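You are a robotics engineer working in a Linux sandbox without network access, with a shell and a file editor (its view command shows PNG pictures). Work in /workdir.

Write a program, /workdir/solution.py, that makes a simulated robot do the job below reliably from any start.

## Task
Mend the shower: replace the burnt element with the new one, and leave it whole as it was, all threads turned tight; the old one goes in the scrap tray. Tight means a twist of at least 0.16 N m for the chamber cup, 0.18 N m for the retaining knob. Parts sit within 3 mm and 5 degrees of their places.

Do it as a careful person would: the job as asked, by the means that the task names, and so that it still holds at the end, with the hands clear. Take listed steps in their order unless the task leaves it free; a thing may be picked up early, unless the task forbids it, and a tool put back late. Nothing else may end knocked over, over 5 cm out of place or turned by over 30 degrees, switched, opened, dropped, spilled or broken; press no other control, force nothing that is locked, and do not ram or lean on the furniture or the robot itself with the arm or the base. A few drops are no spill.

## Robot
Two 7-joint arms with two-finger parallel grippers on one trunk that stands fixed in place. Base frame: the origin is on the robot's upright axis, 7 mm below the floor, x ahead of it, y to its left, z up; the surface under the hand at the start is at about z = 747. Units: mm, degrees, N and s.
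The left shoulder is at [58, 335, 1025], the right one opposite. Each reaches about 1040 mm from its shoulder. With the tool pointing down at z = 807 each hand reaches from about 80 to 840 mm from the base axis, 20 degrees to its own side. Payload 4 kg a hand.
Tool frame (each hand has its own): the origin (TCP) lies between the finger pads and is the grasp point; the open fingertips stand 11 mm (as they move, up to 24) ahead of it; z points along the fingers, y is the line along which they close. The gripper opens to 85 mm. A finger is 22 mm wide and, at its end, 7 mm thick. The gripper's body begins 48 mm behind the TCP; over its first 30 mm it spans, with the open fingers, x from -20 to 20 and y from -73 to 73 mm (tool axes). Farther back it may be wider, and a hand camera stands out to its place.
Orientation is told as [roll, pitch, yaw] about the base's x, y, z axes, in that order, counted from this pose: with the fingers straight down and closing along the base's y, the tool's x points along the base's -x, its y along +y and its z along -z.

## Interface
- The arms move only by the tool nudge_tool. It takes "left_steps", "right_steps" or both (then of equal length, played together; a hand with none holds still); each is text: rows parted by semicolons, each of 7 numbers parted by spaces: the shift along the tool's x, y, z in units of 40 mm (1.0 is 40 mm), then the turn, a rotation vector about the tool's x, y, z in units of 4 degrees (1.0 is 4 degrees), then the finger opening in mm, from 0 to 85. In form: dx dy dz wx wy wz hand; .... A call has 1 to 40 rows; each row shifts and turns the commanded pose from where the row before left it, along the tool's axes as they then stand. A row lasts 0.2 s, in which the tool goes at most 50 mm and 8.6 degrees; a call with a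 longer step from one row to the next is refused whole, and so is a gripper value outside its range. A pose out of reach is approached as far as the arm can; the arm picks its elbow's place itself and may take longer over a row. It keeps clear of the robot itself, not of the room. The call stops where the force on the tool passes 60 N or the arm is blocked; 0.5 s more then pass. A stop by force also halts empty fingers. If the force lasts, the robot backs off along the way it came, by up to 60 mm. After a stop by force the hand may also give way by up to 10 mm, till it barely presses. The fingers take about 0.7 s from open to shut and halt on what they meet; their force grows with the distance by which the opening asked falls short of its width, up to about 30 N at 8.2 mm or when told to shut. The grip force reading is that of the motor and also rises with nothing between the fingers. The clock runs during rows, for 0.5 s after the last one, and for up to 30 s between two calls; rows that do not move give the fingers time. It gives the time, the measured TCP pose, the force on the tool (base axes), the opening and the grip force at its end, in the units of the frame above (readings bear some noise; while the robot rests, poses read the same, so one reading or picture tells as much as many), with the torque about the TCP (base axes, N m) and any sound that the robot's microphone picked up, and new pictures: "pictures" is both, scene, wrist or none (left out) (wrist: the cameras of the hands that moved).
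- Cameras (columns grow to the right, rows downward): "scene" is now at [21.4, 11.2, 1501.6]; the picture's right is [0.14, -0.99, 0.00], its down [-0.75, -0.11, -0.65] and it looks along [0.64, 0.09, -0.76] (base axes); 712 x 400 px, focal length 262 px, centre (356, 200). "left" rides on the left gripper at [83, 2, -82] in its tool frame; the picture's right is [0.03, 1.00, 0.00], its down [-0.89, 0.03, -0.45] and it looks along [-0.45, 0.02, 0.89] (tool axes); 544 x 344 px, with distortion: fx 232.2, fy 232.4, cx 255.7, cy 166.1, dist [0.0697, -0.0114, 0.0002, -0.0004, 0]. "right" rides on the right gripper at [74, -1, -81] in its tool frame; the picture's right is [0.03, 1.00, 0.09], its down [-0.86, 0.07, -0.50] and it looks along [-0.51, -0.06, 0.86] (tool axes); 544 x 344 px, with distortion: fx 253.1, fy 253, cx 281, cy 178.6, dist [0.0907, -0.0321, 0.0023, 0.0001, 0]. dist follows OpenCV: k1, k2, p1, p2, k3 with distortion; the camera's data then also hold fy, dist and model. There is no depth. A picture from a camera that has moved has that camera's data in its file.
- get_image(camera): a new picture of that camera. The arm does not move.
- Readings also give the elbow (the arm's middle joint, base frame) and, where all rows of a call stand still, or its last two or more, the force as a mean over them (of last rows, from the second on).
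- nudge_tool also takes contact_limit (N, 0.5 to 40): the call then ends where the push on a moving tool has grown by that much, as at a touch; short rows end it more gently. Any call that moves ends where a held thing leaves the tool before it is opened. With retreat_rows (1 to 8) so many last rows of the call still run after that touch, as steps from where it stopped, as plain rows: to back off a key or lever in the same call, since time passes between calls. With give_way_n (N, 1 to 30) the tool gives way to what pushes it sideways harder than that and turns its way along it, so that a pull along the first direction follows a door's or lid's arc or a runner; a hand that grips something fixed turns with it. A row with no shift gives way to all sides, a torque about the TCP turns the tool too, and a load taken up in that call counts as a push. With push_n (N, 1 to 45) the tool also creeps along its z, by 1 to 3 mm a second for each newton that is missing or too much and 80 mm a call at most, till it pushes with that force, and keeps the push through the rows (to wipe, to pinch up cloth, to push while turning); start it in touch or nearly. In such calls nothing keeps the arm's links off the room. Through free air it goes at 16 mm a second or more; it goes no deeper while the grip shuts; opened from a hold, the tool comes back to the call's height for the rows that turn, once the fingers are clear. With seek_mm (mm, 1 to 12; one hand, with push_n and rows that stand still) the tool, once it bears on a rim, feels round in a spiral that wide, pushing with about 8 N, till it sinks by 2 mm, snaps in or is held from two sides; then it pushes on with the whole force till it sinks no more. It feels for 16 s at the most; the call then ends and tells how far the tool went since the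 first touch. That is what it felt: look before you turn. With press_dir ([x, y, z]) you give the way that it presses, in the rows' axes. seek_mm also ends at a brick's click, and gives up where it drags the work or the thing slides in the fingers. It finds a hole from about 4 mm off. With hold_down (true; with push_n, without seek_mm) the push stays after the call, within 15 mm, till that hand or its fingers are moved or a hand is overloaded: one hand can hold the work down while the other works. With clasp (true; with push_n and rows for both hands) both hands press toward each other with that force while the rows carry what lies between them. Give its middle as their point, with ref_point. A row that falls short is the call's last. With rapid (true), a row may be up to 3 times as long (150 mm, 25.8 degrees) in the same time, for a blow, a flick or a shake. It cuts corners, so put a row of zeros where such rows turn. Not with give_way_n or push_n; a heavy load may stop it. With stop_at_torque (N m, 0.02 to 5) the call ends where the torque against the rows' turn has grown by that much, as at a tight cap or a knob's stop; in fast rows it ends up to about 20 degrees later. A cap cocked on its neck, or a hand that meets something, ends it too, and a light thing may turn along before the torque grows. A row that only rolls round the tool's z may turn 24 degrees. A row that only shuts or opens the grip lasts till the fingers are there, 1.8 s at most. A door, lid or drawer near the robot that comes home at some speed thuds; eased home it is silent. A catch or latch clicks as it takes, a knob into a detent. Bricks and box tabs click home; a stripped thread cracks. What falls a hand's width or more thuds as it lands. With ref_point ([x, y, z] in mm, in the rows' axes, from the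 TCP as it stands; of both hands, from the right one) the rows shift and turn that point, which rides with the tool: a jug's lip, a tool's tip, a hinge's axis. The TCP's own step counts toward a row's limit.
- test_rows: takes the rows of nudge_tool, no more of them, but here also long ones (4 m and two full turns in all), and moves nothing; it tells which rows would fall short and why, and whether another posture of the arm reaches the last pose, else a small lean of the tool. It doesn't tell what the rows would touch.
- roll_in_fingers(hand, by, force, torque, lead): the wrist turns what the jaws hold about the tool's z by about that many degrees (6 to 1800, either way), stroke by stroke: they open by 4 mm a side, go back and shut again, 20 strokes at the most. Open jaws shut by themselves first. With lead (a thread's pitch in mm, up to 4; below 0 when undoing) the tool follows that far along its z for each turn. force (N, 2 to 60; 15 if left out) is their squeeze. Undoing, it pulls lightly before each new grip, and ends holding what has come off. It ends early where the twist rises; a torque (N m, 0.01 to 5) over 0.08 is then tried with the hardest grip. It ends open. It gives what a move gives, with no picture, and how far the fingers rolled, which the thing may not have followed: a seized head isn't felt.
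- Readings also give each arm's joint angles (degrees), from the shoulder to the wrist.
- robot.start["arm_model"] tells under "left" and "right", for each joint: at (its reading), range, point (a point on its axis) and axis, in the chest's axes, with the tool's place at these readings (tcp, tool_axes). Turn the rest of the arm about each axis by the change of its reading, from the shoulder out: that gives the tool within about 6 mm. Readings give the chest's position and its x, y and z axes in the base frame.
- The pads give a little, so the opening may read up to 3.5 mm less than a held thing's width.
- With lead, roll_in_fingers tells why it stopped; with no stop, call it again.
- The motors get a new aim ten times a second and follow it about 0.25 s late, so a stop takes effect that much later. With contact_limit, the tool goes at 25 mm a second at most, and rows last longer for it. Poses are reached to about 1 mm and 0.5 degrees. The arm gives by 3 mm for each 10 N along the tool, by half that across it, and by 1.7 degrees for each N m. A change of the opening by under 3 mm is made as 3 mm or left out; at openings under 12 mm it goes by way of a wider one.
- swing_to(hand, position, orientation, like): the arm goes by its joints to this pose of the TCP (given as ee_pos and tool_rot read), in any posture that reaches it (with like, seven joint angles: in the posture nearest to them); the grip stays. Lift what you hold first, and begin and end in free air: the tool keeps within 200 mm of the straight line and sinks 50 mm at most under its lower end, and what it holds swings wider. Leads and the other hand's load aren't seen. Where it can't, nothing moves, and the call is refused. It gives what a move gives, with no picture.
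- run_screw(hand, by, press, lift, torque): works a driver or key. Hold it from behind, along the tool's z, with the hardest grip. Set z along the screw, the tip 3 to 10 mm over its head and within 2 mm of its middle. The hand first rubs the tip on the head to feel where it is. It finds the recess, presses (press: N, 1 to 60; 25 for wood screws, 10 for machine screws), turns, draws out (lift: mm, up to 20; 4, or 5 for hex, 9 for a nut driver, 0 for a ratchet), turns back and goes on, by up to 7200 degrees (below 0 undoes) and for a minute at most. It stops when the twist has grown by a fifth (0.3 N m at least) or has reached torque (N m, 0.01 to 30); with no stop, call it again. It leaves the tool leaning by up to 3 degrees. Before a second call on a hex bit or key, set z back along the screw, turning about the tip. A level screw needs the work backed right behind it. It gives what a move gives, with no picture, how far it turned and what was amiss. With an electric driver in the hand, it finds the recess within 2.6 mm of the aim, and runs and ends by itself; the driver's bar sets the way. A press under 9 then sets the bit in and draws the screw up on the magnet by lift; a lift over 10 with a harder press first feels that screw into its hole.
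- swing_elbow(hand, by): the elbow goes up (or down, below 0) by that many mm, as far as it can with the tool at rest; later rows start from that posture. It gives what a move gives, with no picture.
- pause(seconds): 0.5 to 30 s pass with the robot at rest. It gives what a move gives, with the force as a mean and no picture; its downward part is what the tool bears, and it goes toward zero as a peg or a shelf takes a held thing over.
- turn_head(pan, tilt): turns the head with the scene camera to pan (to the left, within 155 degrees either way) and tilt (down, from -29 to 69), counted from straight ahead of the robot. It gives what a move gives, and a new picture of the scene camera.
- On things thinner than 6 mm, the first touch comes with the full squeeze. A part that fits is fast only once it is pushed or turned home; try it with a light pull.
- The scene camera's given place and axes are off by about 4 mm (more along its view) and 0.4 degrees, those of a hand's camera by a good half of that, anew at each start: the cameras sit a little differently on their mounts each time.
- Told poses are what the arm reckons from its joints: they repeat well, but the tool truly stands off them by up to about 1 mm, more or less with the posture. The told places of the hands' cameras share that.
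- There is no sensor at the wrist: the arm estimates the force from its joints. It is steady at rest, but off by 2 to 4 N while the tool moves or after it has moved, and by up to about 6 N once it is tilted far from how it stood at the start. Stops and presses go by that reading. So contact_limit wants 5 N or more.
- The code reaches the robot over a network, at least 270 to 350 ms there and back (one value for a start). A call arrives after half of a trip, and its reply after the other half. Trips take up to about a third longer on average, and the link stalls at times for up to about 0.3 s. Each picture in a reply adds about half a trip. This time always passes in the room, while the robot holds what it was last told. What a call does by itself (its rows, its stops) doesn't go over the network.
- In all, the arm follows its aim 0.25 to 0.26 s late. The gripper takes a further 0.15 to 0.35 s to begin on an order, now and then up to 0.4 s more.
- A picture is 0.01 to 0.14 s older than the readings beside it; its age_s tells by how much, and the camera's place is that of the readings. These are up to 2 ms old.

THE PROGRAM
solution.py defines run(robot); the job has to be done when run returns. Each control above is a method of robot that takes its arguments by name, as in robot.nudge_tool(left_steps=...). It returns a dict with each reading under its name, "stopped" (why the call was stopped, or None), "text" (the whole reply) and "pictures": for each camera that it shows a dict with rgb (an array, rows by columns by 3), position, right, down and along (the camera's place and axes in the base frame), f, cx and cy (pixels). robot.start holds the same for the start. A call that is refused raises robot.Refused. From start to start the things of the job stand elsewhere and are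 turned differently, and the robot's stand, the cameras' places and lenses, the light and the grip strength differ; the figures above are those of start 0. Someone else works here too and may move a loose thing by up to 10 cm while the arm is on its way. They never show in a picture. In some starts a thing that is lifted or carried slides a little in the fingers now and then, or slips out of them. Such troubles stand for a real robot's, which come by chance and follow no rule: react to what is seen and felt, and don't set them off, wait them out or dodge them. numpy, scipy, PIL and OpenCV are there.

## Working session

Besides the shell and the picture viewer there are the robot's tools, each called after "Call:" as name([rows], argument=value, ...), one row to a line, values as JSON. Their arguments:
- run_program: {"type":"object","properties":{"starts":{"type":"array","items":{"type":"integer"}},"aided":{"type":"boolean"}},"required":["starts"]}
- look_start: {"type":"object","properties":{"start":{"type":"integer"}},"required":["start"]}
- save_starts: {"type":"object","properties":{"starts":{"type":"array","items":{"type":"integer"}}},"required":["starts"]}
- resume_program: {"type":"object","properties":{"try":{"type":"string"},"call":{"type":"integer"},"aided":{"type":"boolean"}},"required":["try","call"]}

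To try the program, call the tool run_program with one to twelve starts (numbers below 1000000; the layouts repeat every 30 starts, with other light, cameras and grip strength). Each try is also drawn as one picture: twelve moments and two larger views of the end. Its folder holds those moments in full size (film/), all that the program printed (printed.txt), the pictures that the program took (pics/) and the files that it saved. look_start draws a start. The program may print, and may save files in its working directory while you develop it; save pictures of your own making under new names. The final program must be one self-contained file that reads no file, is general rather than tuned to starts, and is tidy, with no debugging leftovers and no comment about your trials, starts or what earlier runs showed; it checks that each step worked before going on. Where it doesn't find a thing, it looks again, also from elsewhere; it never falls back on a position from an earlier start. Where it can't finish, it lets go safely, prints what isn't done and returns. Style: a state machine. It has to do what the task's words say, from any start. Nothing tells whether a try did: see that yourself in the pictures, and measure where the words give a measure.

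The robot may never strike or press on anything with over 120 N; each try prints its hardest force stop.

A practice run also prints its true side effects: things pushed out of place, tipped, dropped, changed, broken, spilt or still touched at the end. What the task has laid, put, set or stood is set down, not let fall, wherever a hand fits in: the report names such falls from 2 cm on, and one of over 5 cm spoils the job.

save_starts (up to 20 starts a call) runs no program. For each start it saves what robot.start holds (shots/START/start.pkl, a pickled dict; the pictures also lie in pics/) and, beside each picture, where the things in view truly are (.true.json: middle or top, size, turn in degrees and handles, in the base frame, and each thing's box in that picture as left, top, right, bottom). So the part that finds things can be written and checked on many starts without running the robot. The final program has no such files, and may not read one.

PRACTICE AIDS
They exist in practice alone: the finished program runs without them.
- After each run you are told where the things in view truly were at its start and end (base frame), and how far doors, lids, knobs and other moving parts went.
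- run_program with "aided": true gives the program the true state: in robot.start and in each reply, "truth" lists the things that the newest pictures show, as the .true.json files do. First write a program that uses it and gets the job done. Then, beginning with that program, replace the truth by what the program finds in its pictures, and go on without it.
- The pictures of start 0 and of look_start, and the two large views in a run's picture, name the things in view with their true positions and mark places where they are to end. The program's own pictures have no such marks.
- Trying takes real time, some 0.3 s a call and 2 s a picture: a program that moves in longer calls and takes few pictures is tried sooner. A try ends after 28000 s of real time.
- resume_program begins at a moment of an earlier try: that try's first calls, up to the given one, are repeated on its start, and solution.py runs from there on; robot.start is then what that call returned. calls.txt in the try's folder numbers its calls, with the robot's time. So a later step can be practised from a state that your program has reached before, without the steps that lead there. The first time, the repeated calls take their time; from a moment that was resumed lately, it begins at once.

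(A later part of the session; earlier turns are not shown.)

View /workdir/pics/m.png

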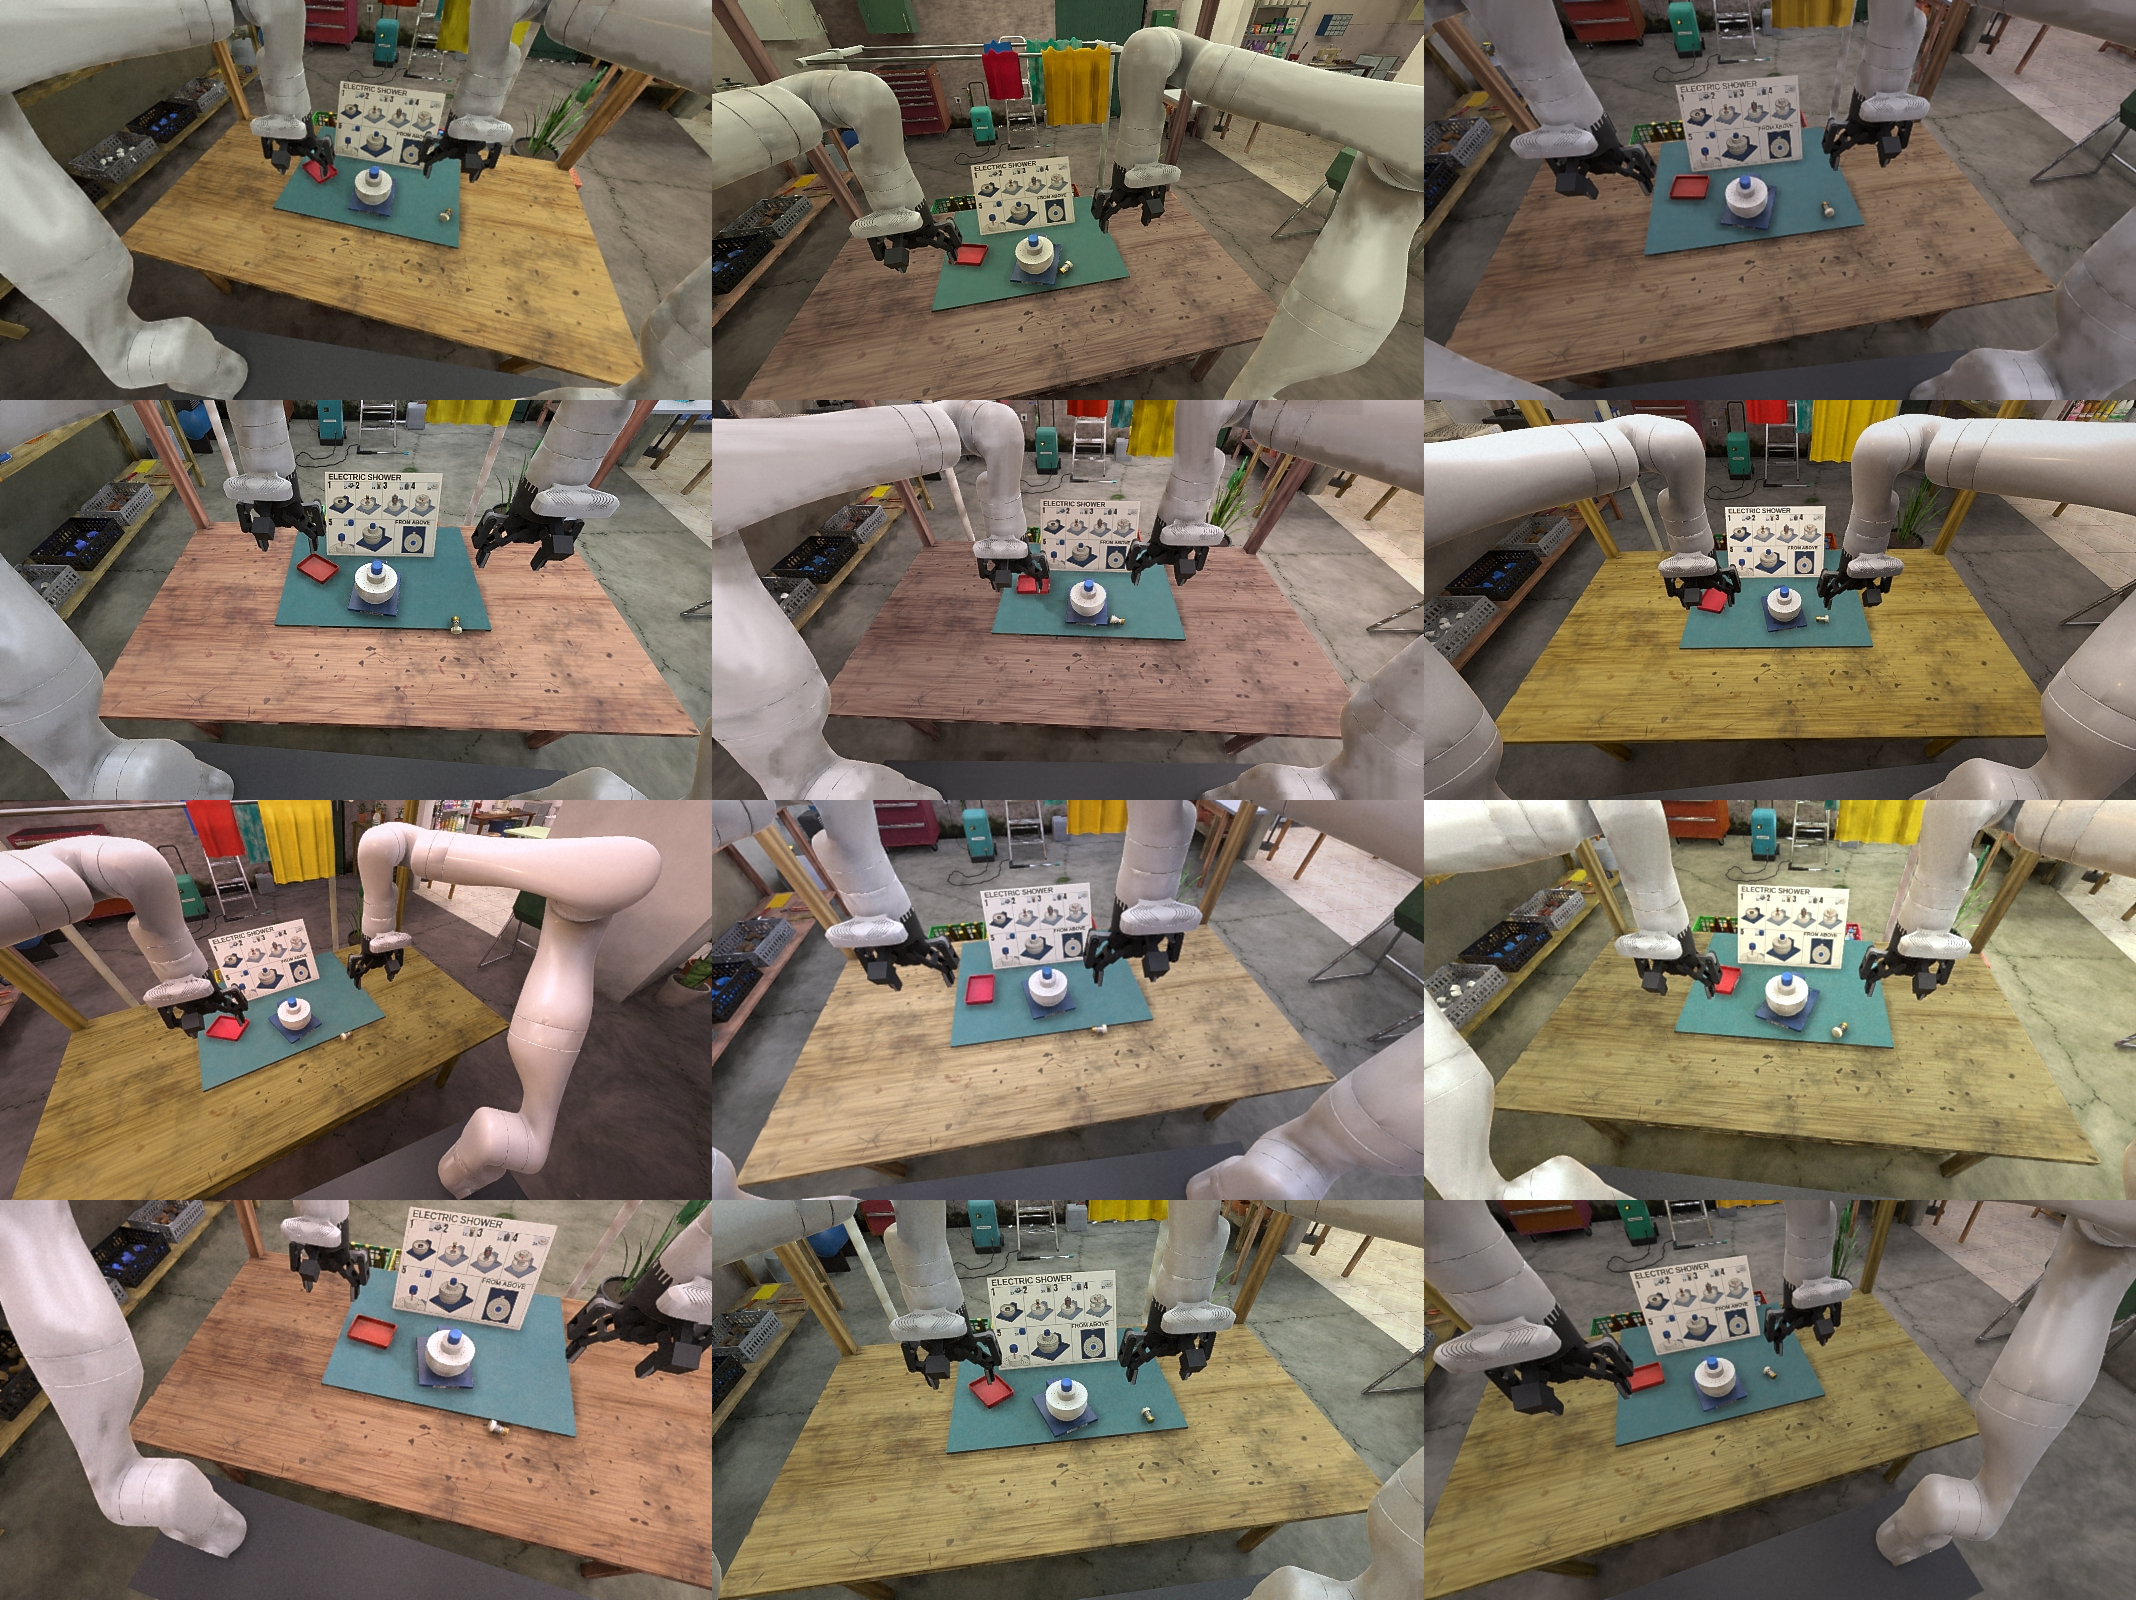

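View /workdir/pics/a.png

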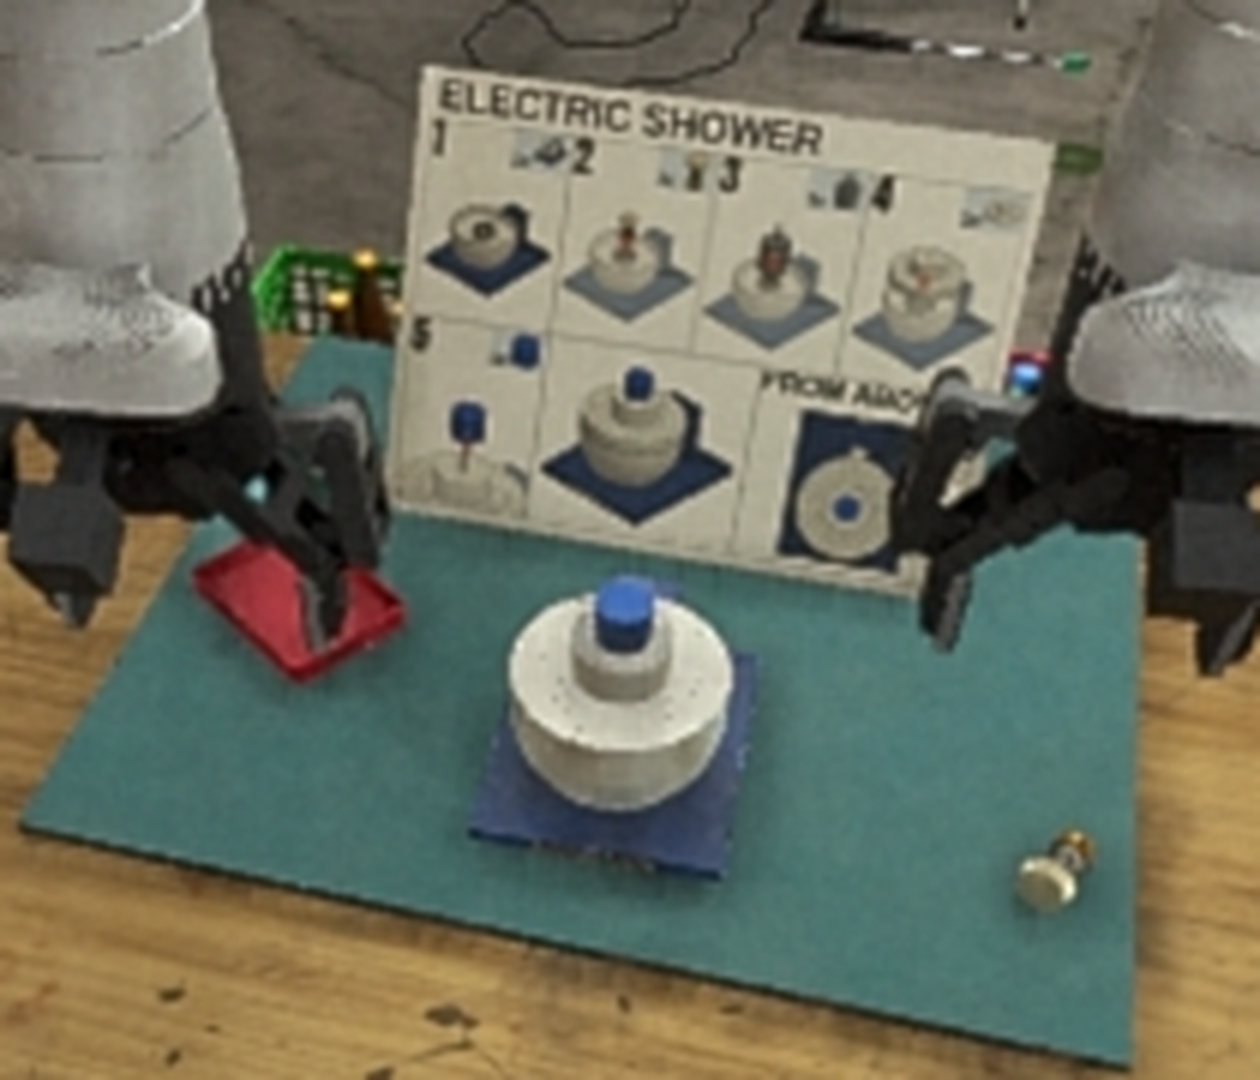

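```bash
mkdir -p /workdir/dev && cd /workdir && cat > dev/lib0.py <<'E'
import pickle
import numpy as np
import cv2
from scipy.spatial.transform import Rotation as Rot

DOWN = np.diag([-1.0, 1.0, -1.0])
np.set_printoptions(precision=2, suppress=True, linewidth=160)

def rot(axis, deg):
    a = np.asarray(axis, float)
    return Rot.from_rotvec(a / np.linalg.norm(a) * np.radians(deg)).as_matrix()
X, Y, Z = np.eye(3)
def rpy(r, p, y):
    return Rot.from_euler('xyz', [r, p, y], degrees=True).as_matrix() @ DOWN
def to_rpy(R):
    return Rot.from_matrix(R @ DOWN).as_euler('xyz', degrees=True)

class Bot:
    def __init__(s, robot):
        s.r = robot
        s.last = dict(robot.start)
        s.grip = {h: (85.0 if s.last[h + '_finger_force'] < 2 and s.last[h+'_gripper_width']>83 else (0.0 if s.last[h + '_finger_force'] > 8 else s.last[h+'_gripper_width'])) for h in ('left', 'right')}
        s.n = 0
    def take(s, res, tag='', h=None):
        s.last.update(res)
        if h:
            print(f"[{res.get('time_s')}] {tag} {h} p={res[h+'_ee_pos']} r={res[h+'_tool_rot']} F={res[h+'_ft_force']} T={res[h+'_ft_torque']} w={res[h+'_gripper_width']} g={res[h+'_finger_force']} j={res[h+'_joint angles']} stop={res['stopped']}")
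            extra = [l for l in res['text'].split('\n') if not l.startswith(('left_', 'right_', 'time_s', 'chest', 'head'))]
            if extra: print('      ', extra)
        return res
    def pose(s, h):
        return np.array(s.last[h + '_ee_pos'], float), rpy(*s.last[h + '_tool_rot'])
    def rows(s, h, way, step=40, turn=8, grip=None):
        p, R = s.pose(h)
        g = s.grip[h] if grip is None else grip
        out = []
        for q, Q in way:
            q = p if q is None else np.asarray(q, float)
            Q = R if Q is None else Q
            rv = Rot.from_matrix(R.T @ Q).as_rotvec(degrees=True)
            n = max(1, int(np.ceil(max(np.linalg.norm(q - p) / step, np.linalg.norm(rv) / turn))))
            d = (q - p) / n
            dR = Rot.from_rotvec(rv / n, degrees=True).as_matrix()
            for i in range(n):
                out.append([*(R.T @ d / 40), *(rv / n / 4), g])
                R = R @ dR
            p = q
        return out
    def text(s, rows):
        return '; '.join(' '.join(f'{v:.5f}' for v in r) for r in rows)
    def play(s, h, rows, tag='', **kw):
        for i in range(0, len(rows), 40):
            res = s.take(s.r.nudge_tool(**{h + '_steps': s.text(rows[i:i + 40])}, **kw), tag, h)
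            if res['stopped']: break
        s.grip[h] = rows[-1][6]
        return res
    def move(s, h, p=None, R=None, step=40, turn=8, grip=None, **kw):
        return s.play(h, s.rows(h, [(p, R)], step, turn, grip), f'move {None if p is None else np.array(p,float)}', **kw)
    def hand(s, h, g, n=1):
        return s.play(h, [[0, 0, 0, 0, 0, 0, g]] * n, f'hand {g}')
    def pic(s, cam, name):
        res = s.r.get_image(camera=cam)
        P = res['pictures'][cam]
        P = dict(P); P['state'] = {k: v for k, v in s.last.items() if k not in ('pictures', 'text', 'truth')}; P['truth'] = res.get('truth')
        pickle.dump(P, open(f'{name}.pkl', 'wb'))
        if 'truth' in res: s.last['truth'] = res['truth']
        return P
    def mount(s, h):
        P = s.r.start['pictures'].get(h) if s.r.start.get('pictures') else None
        st = s.r.start
        if P is None:
            P = s.r.get_image(camera=h)['pictures'][h]; st = s.last
        p, R = np.array(st[h + '_ee_pos']), rpy(*st[h + '_tool_rot'])
        return R.T @ (P['position'] - p), R.T @ np.array([P['right'], P['down'], P['along']]).T
E
cat > dev/e1.py <<'E'

def run(robot):
    b = Bot(robot)
    print(robot.start.get('truth'))
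    print([a for a in dir(robot) if not a.startswith('_')])
    h = 'right'
    c, C = b.mount(h)
    def look(target, R, dist, name, up=0.25):
        d = C[:, 2] - up * C[:, 1]; d /= np.linalg.norm(d)
        p = np.array(target) - R @ (c + d * dist)
        b.move(h, p, R)
        b.pic(h, name)
    b.move('left', [350, 330, 1100])
    look([614, -224, 772], rpy(0, 0, 0), 250, 'el0')
    look([614, -224, 772], rpy(0, 15, 0), 150, 'el1')
    look([614, -224, 772], rpy(0, -30, 0), 150, 'el2')
    look([614, -224, 772], rpy(0, -30, 70), 150, 'el3')
    look([614, -224, 772], rpy(0, -25, 150), 150, 'el4')
    b.move(h, [560, -224, 1000], rpy(0, 0, 70))
    b.move(h, [560, -100, 1020], rpy(0, -40, 0))
    b.move(h, [740, -50, 1020], rpy(0, -55, 0)); b.pic(h, 'lf0')
    b.move(h, [800, -50, 1010], rpy(0, -55, 0)); b.pic(h, 'lf1')
    b.move(h, [810, 100, 1010], rpy(0, -55, 0)); b.pic(h, 'lf2')
    b.move(h, [740, 40, 1020], rpy(0, -50, 0)); b.pic(h, 'lf3')
    b.move(h, [560, -100, 1020], rpy(0, 0, 0))
    look([660, 42, 880], rpy(0, 0, 0), 200, 'sh0')
    look([660, 42, 880], rpy(0, -30, 70), 200, 'sh1')
    print(b.last['text'])
E
cat dev/lib0.py dev/e1.py > solution.py
```

```text
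(no output)
```

Call:
run_program(starts=[0], aided=true)

```text
start 0: the program ran to its end; ended at 40 s after 26 calls; force stops 0; side effects: none; picture: runs/003_start0/film.png
truly, at the start (base frame, mm): spray plate middle [660.0, 42.0, 859.0], turned -94.0 degrees; new element middle [614.0, -224.0, 772.0], turned -106.0 degrees; retaining knob middle [660.0, 42.0, 894.0], turned -94.0 degrees; scrap tray top [782.0, 273.0, 762.0], turned 49.0 degrees; clamped shower body middle [682.0, 40.0, 798.0], turned -94.0 degrees
truly, at the end (base frame, mm): spray plate middle [660.0, 42.0, 859.0], turned -94.0 degrees; new element middle [614.0, -224.0, 772.0], turned -106.0 degrees; retaining knob middle [660.0, 42.0, 894.0], turned -94.0 degrees; scrap tray top [782.0, 273.0, 762.0], turned 49.0 degrees; clamped shower body middle [682.0, 40.0, 798.0], turned -94.0 degrees; shower work board middle [801.0, 40.0, 752.0], turned -97.0 degrees; shower leaflet middle [965.0, 21.0, 888.0], turned -97.0 degrees; scrap tray middle [782.0, 273.0, 769.0], turned 49.0 degrees
 1.2] T=[-0.05, -0.09, 0.06] w=85.1 g=0.1 j=[22.0, 74.2, -83.6, 45.4, 125.8, 75.7, 108.7] stop=None
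       ["right joints allow a turn about the tool's z of: [300.0, -70.0]"]
[29.6] move [ 740.   40. 1020.] right p=[740.7, 40.1, 1019.4] r=[-0.2, -50.0, 0.1] F=[-0.5, -0.3, 1.1] T=[0.01, -0.07, 0.14] w=85.1 g=0.0 j=[11.1, 69.5, -88.2, 67.1, 119.3, 85.8, 101.9] stop=None
       ["right joints allow a turn about the tool's z of: [310.0, -70.0]"]
[32.5] move [ 560. -100. 1020.] right p=[560.0, -100.0, 1021.5] r=[0.2, 0.0, 0.2] F=[-0.8, -0.8, 0.7] T=[0.23, -0.09, -0.14] w=85.1 g=0.1 j=[-4.1, 58.5, -89.2, 61.4, 61.3, 103.7, 119.6] stop=None
       ["right joints allow a turn about the tool's z of: [330.0, -60.0]"]
[34.9] move [677.21  59.73 988.35] right p=[645.4, 16.8, 994.6] r=[0.1, 0.0, 0.2] F=[-0.3, -0.2, 0.7] T=[0.09, 0.01, -0.13] w=85.1 g=0.1 j=[30.6, 68.4, -73.5, 1.5, 72.9, 111.0, 148.0] stop=None
       ['right hand out of reach, approached as far as the arm can: row 5 (row 5: joint 4 at its end (1 is at the shoulder); short by 21.0 mm and 0.0 degrees)', "right joints allow a turn about the tool's z of: [320.0, -30.0]"]
[39.0] move [629.91  11.15 982.44] right p=[631.5, 10.7, 982.9] r=[1.8, -27.8, 62.7] F=[-0.6, 0.5, 1.0] T=[-0.05, -0.07, -0.14] w=85.1 g=0.2 j=[-2.8, 82.7, -121.7, 69.9, 94.8, 94.4, 175.4] stop=None
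       ['right hand out of reach, approached as far as the arm can: row 10 (row 10: joint 7 at its end (1 is at the shoulder); short by 2.0 mm and 7.0 degrees)', "right joints allow a turn about the tool's z of: [350.0, 0.0]"]
time_s: 39.0
left_ee_pos: [350.6, 330.0, 1100.5]
left_tool_rot: [-0.1, 0.0, 0.1]
left_ft_force: [-1.9, -0.4, 1.4]
left_ft_torque: [0.04, -0.35, 0.14]
left_gripper_width: 85.1
left_finger_force: 0.1
left_joint angles: [-72.3, 30.4, -109.9, 97.9, 28.4, 92.9, 141.0]
left_elbow: [110.0, 532.0, 1391.0]
right_ee_pos: [631.5, 10.7, 982.9]
right_tool_rot: [1.8, -27.8, 62.7]
right_ft_force: [-0.6, 0.5, 1.0]
right_ft_torque: [-0.05, -0.07, -0.14]
right_gripper_width: 85.1
right_finger_force: 0.2
right_joint angles: [-2.8, 82.7, -121.7, 69.9, 94.8, 94.4, 175.4]
right_elbow: [475.0, -365.3, 1084.1]
right hand out of reach, approached as far as the arm can: row 10 (row 10: joint 7 at its end (1 is at the shoulder); short by 2.0 mm and 7.0 degrees)
right joints allow a turn about the tool's z of: [350.0, 0.0]
chest position: [0.1, -0.1, 1024.7]
chest axes: [[1.0, 0.0, 0.0], [0.0, 1.0, 0.0], [0.0, 0.0, 1.0]]
head pan, tilt: [8.2, 49.6]
```

```bash
cd /workdir && ls runs/003_start0 runs/003_start0/pics && cut -c1-330 runs/003_start0/printed.txt | head -32; cat > dev/mont.py <<'E'
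import sys,pickle,cv2,numpy as np
# usage: mont.py out cols scale files...
out,cols,sc=sys.argv[1],int(sys.argv[2]),float(sys.argv[3])
ims=[]
for f in sys.argv[4:]:
    crop=None
    if '@' in f: f,c=f.split('@'); crop=[int(x) for x in c.split(',')]
    im=pickle.load(open(f,'rb'))['rgb'][...,::-1] if f.endswith('pkl') else cv2.imread(f)
    if crop: im=im[crop[1]:crop[3],crop[0]:crop[2]]
    im=cv2.resize(np.ascontiguousarray(im),None,fx=sc,fy=sc,interpolation=cv2.INTER_CUBIC if sc>=1 else cv2.INTER_AREA)
    cv2.putText(im,'/'.join(f.split('/')[-2:]),(5,14),0,0.45,(0,255,255),1)
    ims.append(im)
H=max(i.shape[0] for i in ims);W=max(i.shape[1] for i in ims)
rows=(len(ims)+cols-1)//cols
M=np.zeros((rows*H,cols*W,3),np.uint8)
for i,im in enumerate(ims): M[i//cols*H:i//cols*H+im.shape[0],i%cols*W:i%cols*W+im.shape[1]]=im
cv2.imwrite(out,M)
E
R=runs/003_start0; python3 dev/mont.py pics/m.png 2 1.8 $R/lf?.pkl; python3 dev/mont.py pics/a.png 3 1.2 $R/el?.pkl $R/sh?.pkl
```

```text
runs/003_start0:
calls.txt
el0.pkl
el1.pkl
el2.pkl
el3.pkl
el4.pkl
film
film.png
lf0.pkl
lf1.pkl
lf2.pkl
lf3.pkl
pics
printed.txt
sh0.pkl
sh1.pkl
solution.py

runs/003_start0/pics:
000_left.json
000_left.png
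000_right.json
000_right.png
000_scene.json
000_scene.png
004_right.json
004_right.png
006_right.json
006_right.png
009_right.json
009_right.png
011_right.json
011_right.png
014_right.json
014_right.png
019_right.json
019_right.png
021_right.json
021_right.png
023_right.json
023_right.png
026_right.json
026_right.png
030_right.json
030_right.png
033_right.json
033_right.png
[{'name': 'spray plate', 'centre': [660.0, 42.0, 859.0], 'size': [128.0, 128.0, 41.0], 'yaw': -94.0, 'tilt': 0, 'foot_top_z': [839.0, 880.0]}, {'name': 'new element', 'centre': [614.0, -224.0, 772.0], 'size': [30.0, 30.0, 47.0], 'yaw': -106.0, 'tilt': 86, 'foot_top_z': [752.0, 792.0]}, {'name': 'retaining knob', 'centre': [660.0
['Refused', 'start']
[3.0] move [ 350.  330. 1100.] left p=[350.5, 330.6, 1100.3] r=[-0.2, -0.1, 0.1] F=[1.7, 0.4, 1.6] T=[-0.17, 0.09, 0.1] w=85.1 g=0.0 j=[-72.6, 30.4, -110.0, 98.0, 28.4, 92.8, 141.1] stop=None
       ["left joints allow a turn about the tool's z of: [70.0, -350.0]"]
[5.3] move [ 617.03 -202.36  928.14] right p=[617.8, -203.1, 928.0] r=[0.1, 0.2, 0.1] F=[-0.5, -0.8, 1.1] T=[0.13, -0.06, 0.08] w=85.1 g=0.2 j=[0.4, 43.6, -25.0, 67.7, 17.7, 72.4, 155.5] stop=None
       ["right joints allow a turn about the tool's z of: [360.0, -40.0]"]
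[7.3] move [ 659.99 -210.19  822.38] right p=[660.4, -210.1, 822.7] r=[-0.1, 14.7, -0.1] F=[-1.2, -1.8, -0.7] T=[0.36, -0.14, -0.16] w=85.1 g=0.0 j=[3.8, 67.7, -23.0, 37.1, 17.3, 91.8, 162.5] stop=None
       ["right joints allow a turn about the tool's z of: [360.0, -20.0]"]
[10.4] move [ 610.89 -210.19  840.14] right p=[610.1, -209.9, 840.4] r=[0.3, -29.9, -0.3] F=[-0.4, -0.7, 0.1] T=[0.06, -0.19, 0.05] w=85.1 g=0.0 j=[16.3, 34.7, -0.4, 111.7, 60.9, 9.5, 104.8] stop=None
       ["right joints allow a turn about the tool's z of: [360.0, -80.0]"]
[14.2] move [ 599.96 -222.2   840.14] right p=[602.3, -220.0, 839.6] r=[0.0, -29.7, 56.0] F=[-0.9, -0.3, 0.5] T=[-0.02, -0.19, -0.18] w=85.1 g=0.0 j=[-42.0, 83.8, -96.1, 101.6, 85.0, 65.1, 175.4] stop=None
       ['right hand out of reach, approached as far as the arm can: row 8 (row 8: joint 7 at its end (1 is at the shoulder); short by 1.0 mm and 6.0 degrees)', "right joints allow a turn about the tool's z of: [360.0, 0.0]"]
[15.8] move [ 604.63 -234.54  840.15] right p=[602.4, -220.2, 839.4] r=[0.0, -29.7, 56.5] F=[0.0, 0.2, 0.3] T=[0.05, -0.03, -0.09] w=85.1 g=0.2 j=[-40.9, 89.4, -102.6, 101.3, 89.1, 72.7, 175.6] stop=None
       ['right hand out of reach, approached as far as the arm can: row 1 (row 1: joint 7 at its end (1 is at the shoulder); short by 1.0 mm and 7.0 degrees)', "right joints allow a turn about the tool's z of: [360.0, 0.0]"]
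[17.8] move [ 560. -224. 1000.] right p=[598.8, -220.5, 850.2] r=[-0.5, -27.7, 57.2] F=[0.1, -0.3, 0.3] T=[0.04, 0.0, -0.16] w=85.1 g=0.1 j=[-37.3, 94.4, -111.9, 100.7, 93.3, 84.8, 175.1] stop=None
       ['right hand out of reach, approached as far as the arm can: row 1 (row 1: joint 7 at its end (1 is at the shoulder); short by 22.0 mm and 4.0 degrees)', "right joints allow a turn about the tool's z of: [350.0, 0.0]"]
[20.3] move [ 560. -100. 1020.] right p=[559.8, -100.1, 1020.7] r=[0.2, -40.2, -0.1] F=[0.1, -1.9, 1.2] T=[0.15, -0.06, 0.3] w=85.1 g=0.2 j=[-10.5, 60.7, -102.8, 105.8, 98.5, 98.3, 84.6] stop=None
       ["right joints allow a turn about the tool's z of: [260.0, -90.0]"]
[22.1] move [ 740.  -50. 1020.] right p=[739.9, -49.1, 1018.9] r=[0.0, -54.6, 0.1] F=[-2.4, -0.4, 1.3] T=[-0.08, -0.32, 0.16] w=85.1 g=0.1 j=[-2.9, 68.2, -89.2, 85.0, 122.5, 84.1, 95.5] stop=None
       ["right joints allow a turn about the tool's z of: [310.0, -90.0]"]
[23.9] move [ 800.  -50. 1010.] right p=[800.0, -50.2, 1010.1] r=[0.0, -55.1, 0.0] F=[-1.4, -0.7, -0.1] T=[0.08, -0.35, 0.09] w=85.1 g=0.2 j=[-1.3, 71.2, -87.4, 74.1, 124.5, 77.7, 102.3] stop=None
       ["right joints allow a turn about the tool's z of: [310.0, -80.0]"]
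[26.8] move [ 810.  100. 1010.] right p=[809.8, 99.5, 1010.3] r=[0.0, -55.2, 0.0] F=[-0.7, -0.2, 1.2] T=[-0.05, -0.09, 0.06] w=85.1 g=0.1 j=[22.0, 74.2, -83.6, 45.4, 125.8, 75.7, 108.7] stop=None
       ["right joints allow a turn about the tool's z of: [300.0, -70.0]"]
[29.6] move [ 740.   40. 1020.] right p=[740.7, 40.1, 1019.4] r=[-0.2, -50.0, 0.1] F=[-0.5, -0.3, 1.1] T=[0.01, -0.07, 0.14] w=85.1 g=0.0 j=[11.1, 69.5, -88.2, 67.1, 119.3, 85.8, 101.9] stop=None
       ["right joints allow a turn about the tool's z of: [310.0, -70.0]"]
[32.5] move [ 560. -100. 1020.] right p=[560.0, -100.0, 1021.5] r=[0.2, 0.0, 0.2] F=[-0.8, -0.8, 0.7] T=[0.23, -0.09, -0.14] w=85.1 g=0.1 j=[-4.1, 58.5, -89.2, 61.4, 61.3, 103.7, 119.6] stop=None
       ["right joints allow a turn about the tool's z of: [330.0, -60.0]"]
[34.9] move [677.21  59.73 988.35] right p=[645.4, 16.8, 994.6] r=[0.1, 0.0, 0.2] F=[-0.3, -0.2, 0.7] T=[0.09, 0.01, -0.13] w=85.1 g=0.1 j=[30.6, 68.4, -73.5, 1.5, 72.9, 111.0, 148.0] stop=None
       ['right hand out of reach, approached as far as the arm can: row 5 (row 5: joint 4 at its end (1 is at the shoulder); short by 21.0 mm and 0.0 degrees)', "right joints allow a turn about the tool's z of: [320.0, -30.0]"]
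[39.0] move [629.91  11.15 982.44] right p=[631.5, 10.7, 982.9] r=[1.8, -27.8, 62.7] F=[-0.6, 0.5, 1.0] T=[-0.05, -0.07, -0.14] w=85.1 g=0.2 j=[-2.8, 82.7, -121.7, 69.9, 94.8, 94.4, 175.4] stop=None
       ['right hand out of reach, approached as far as the arm can: row 10 (row 10: joint 7 at its end (1 is at the shoulder); short by 2.0 mm and 7.0 degrees)', "right joints allow a turn about the tool's z of: [350.0, 0.0]"]
```

View /workdir/pics/m.png

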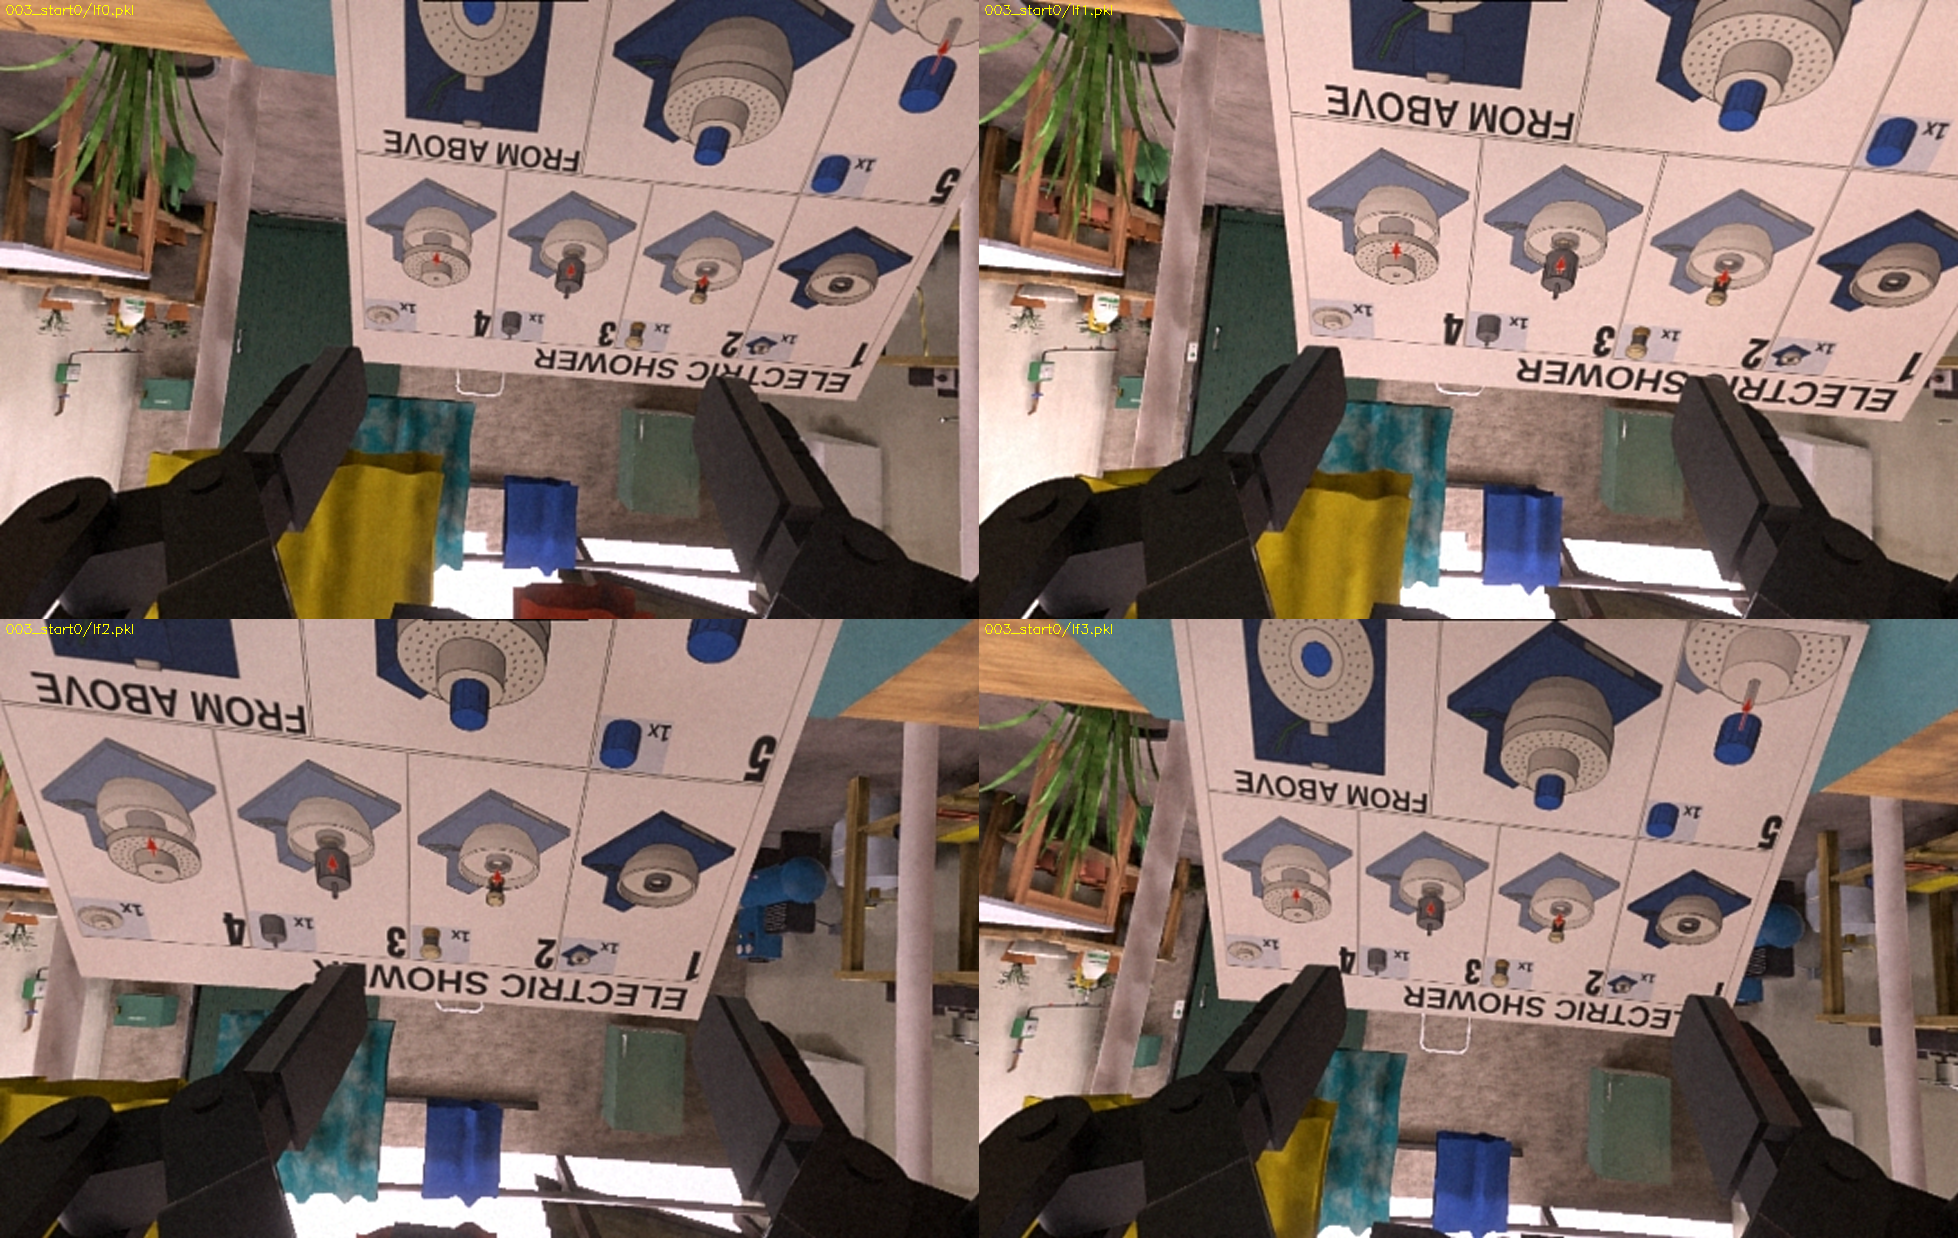

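View /workdir/pics/a.png

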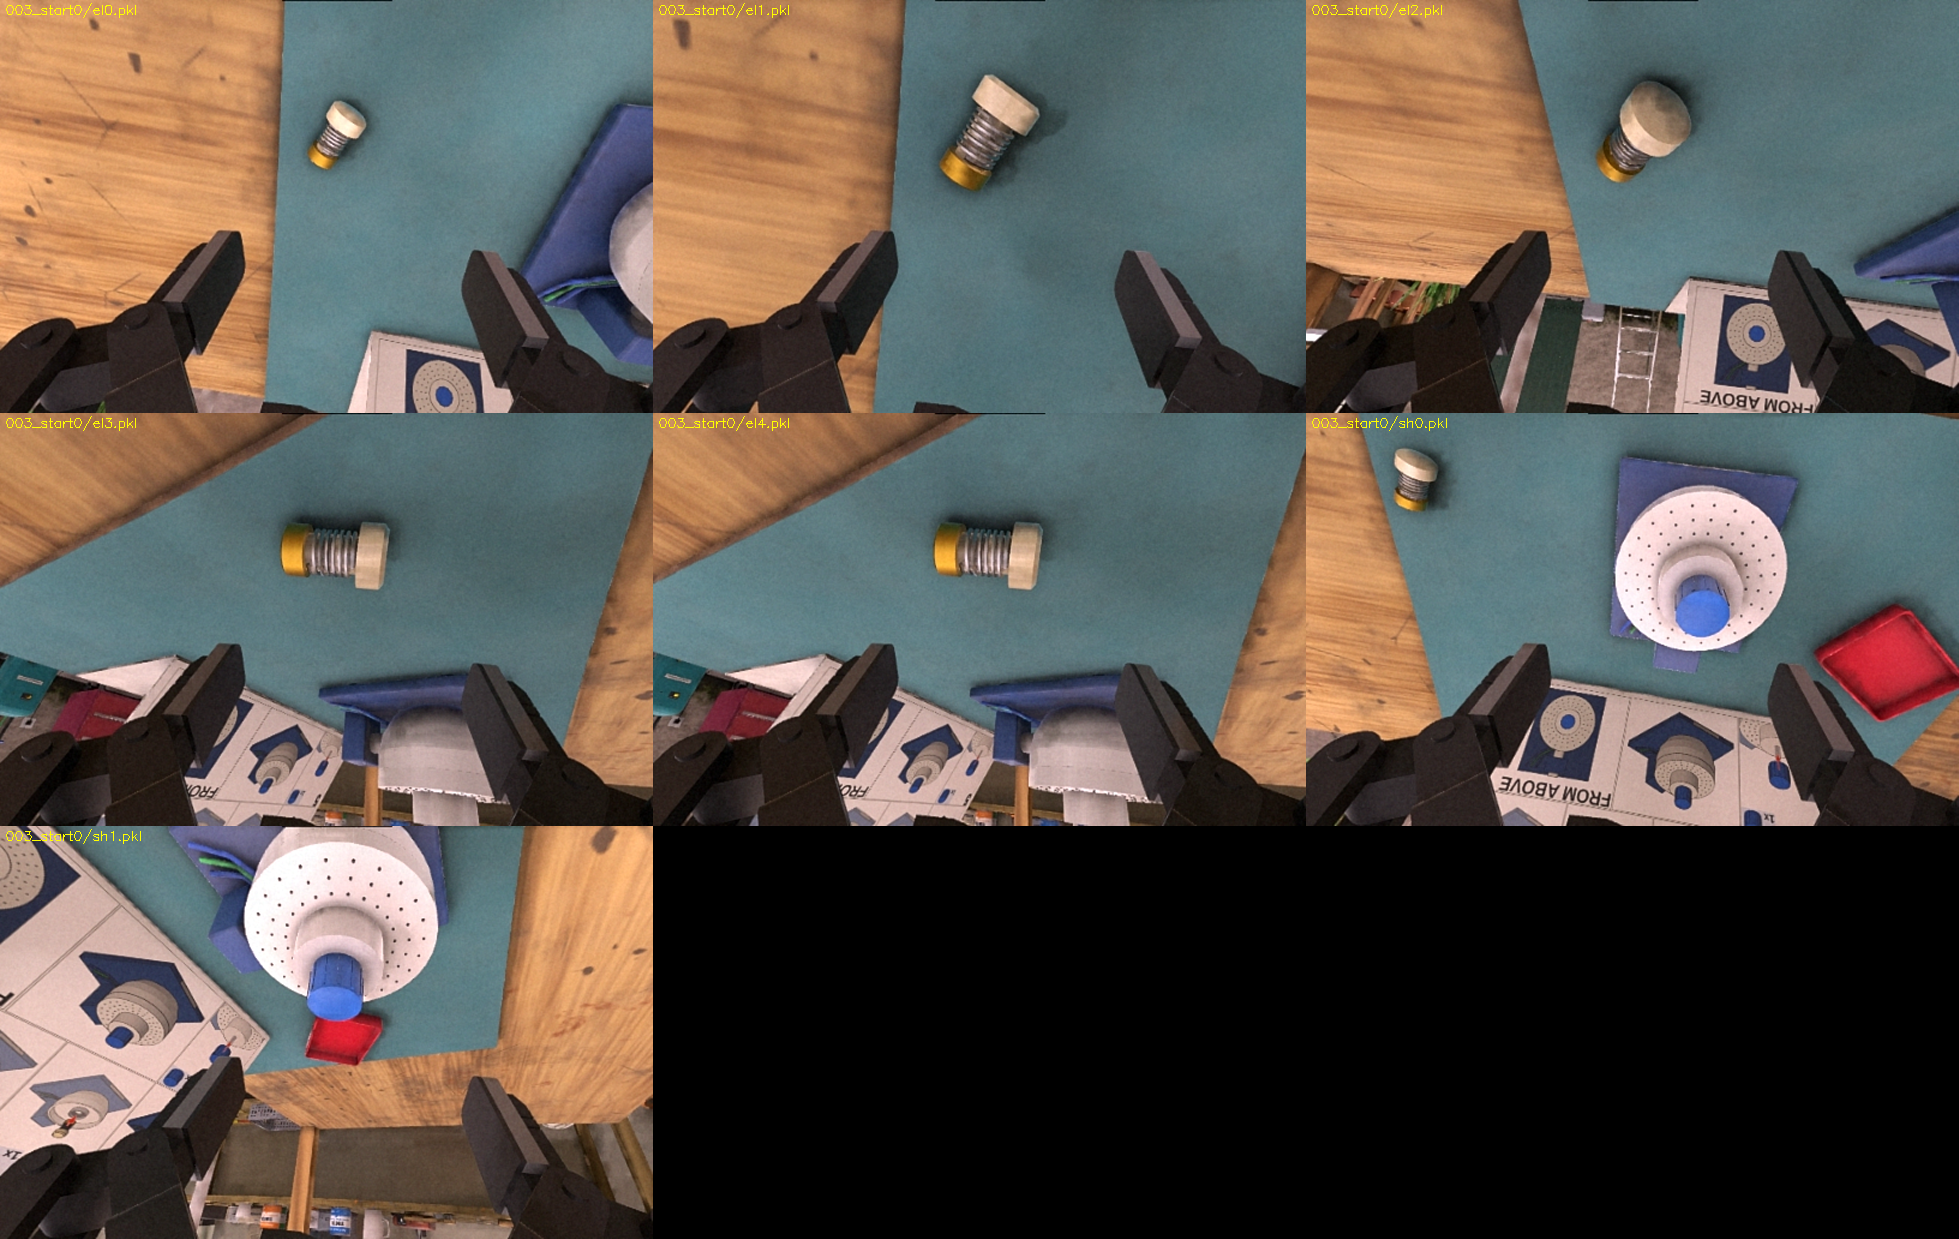

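```bash
cd /workdir && sed -i "s/if not l.startswith(('left_', 'right_', 'time_s', 'chest', 'head'))\]/if not l.startswith(('left_', 'right_', 'time_s', 'chest', 'head')) and 'joints allow' not in l]/" dev/lib0.py && cat >> dev/lib0.py <<'E'
    def truth(s, cam='scene', names=None):
        res = s.r.get_image(camera=cam)
        T = {t['name']: t for t in res.get('truth', [])}
        for n, t in T.items():
            if names is None or any(k in n for k in names): print('   TRUTH', {k: v for k, v in t.items() if k != 'box'})
        return T
E
cat > dev/e2.py <<'E'

def run(robot):
    b = Bot(robot)
    h = 'left'
    b.move('right', [450, -250, 950], rpy(0,-20,30))
    b.move(h, [660, 42, 945], rpy(0, 0, 0), grip=60)
    b.pic(h, 'k0')
    b.move(h, [660, 42, 905], rpy(0, 0, 0), step=15)
    b.hand(h, 0)
    b.pic(h, 'k1'); b.pic('right', 'k1r')
    b.truth('right', ['knob'])
    for i in range(8):
        res = b.take(robot.roll_in_fingers(hand=h, by=-180, force=30, torque=1.0, lead=-2), 'roll', h)
        print({k: v for k, v in res.items() if not k.startswith(('left_', 'right_', 'chest', 'head', 'text', 'truth'))})
        b.truth('right', ['knob'])
        if res[h + '_finger_force'] > 5: break
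    b.pic(h, 'k2'); b.pic('right', 'k2r')
E
cat dev/lib0.py dev/e2.py > solution.py
```

```text
(no output)
```

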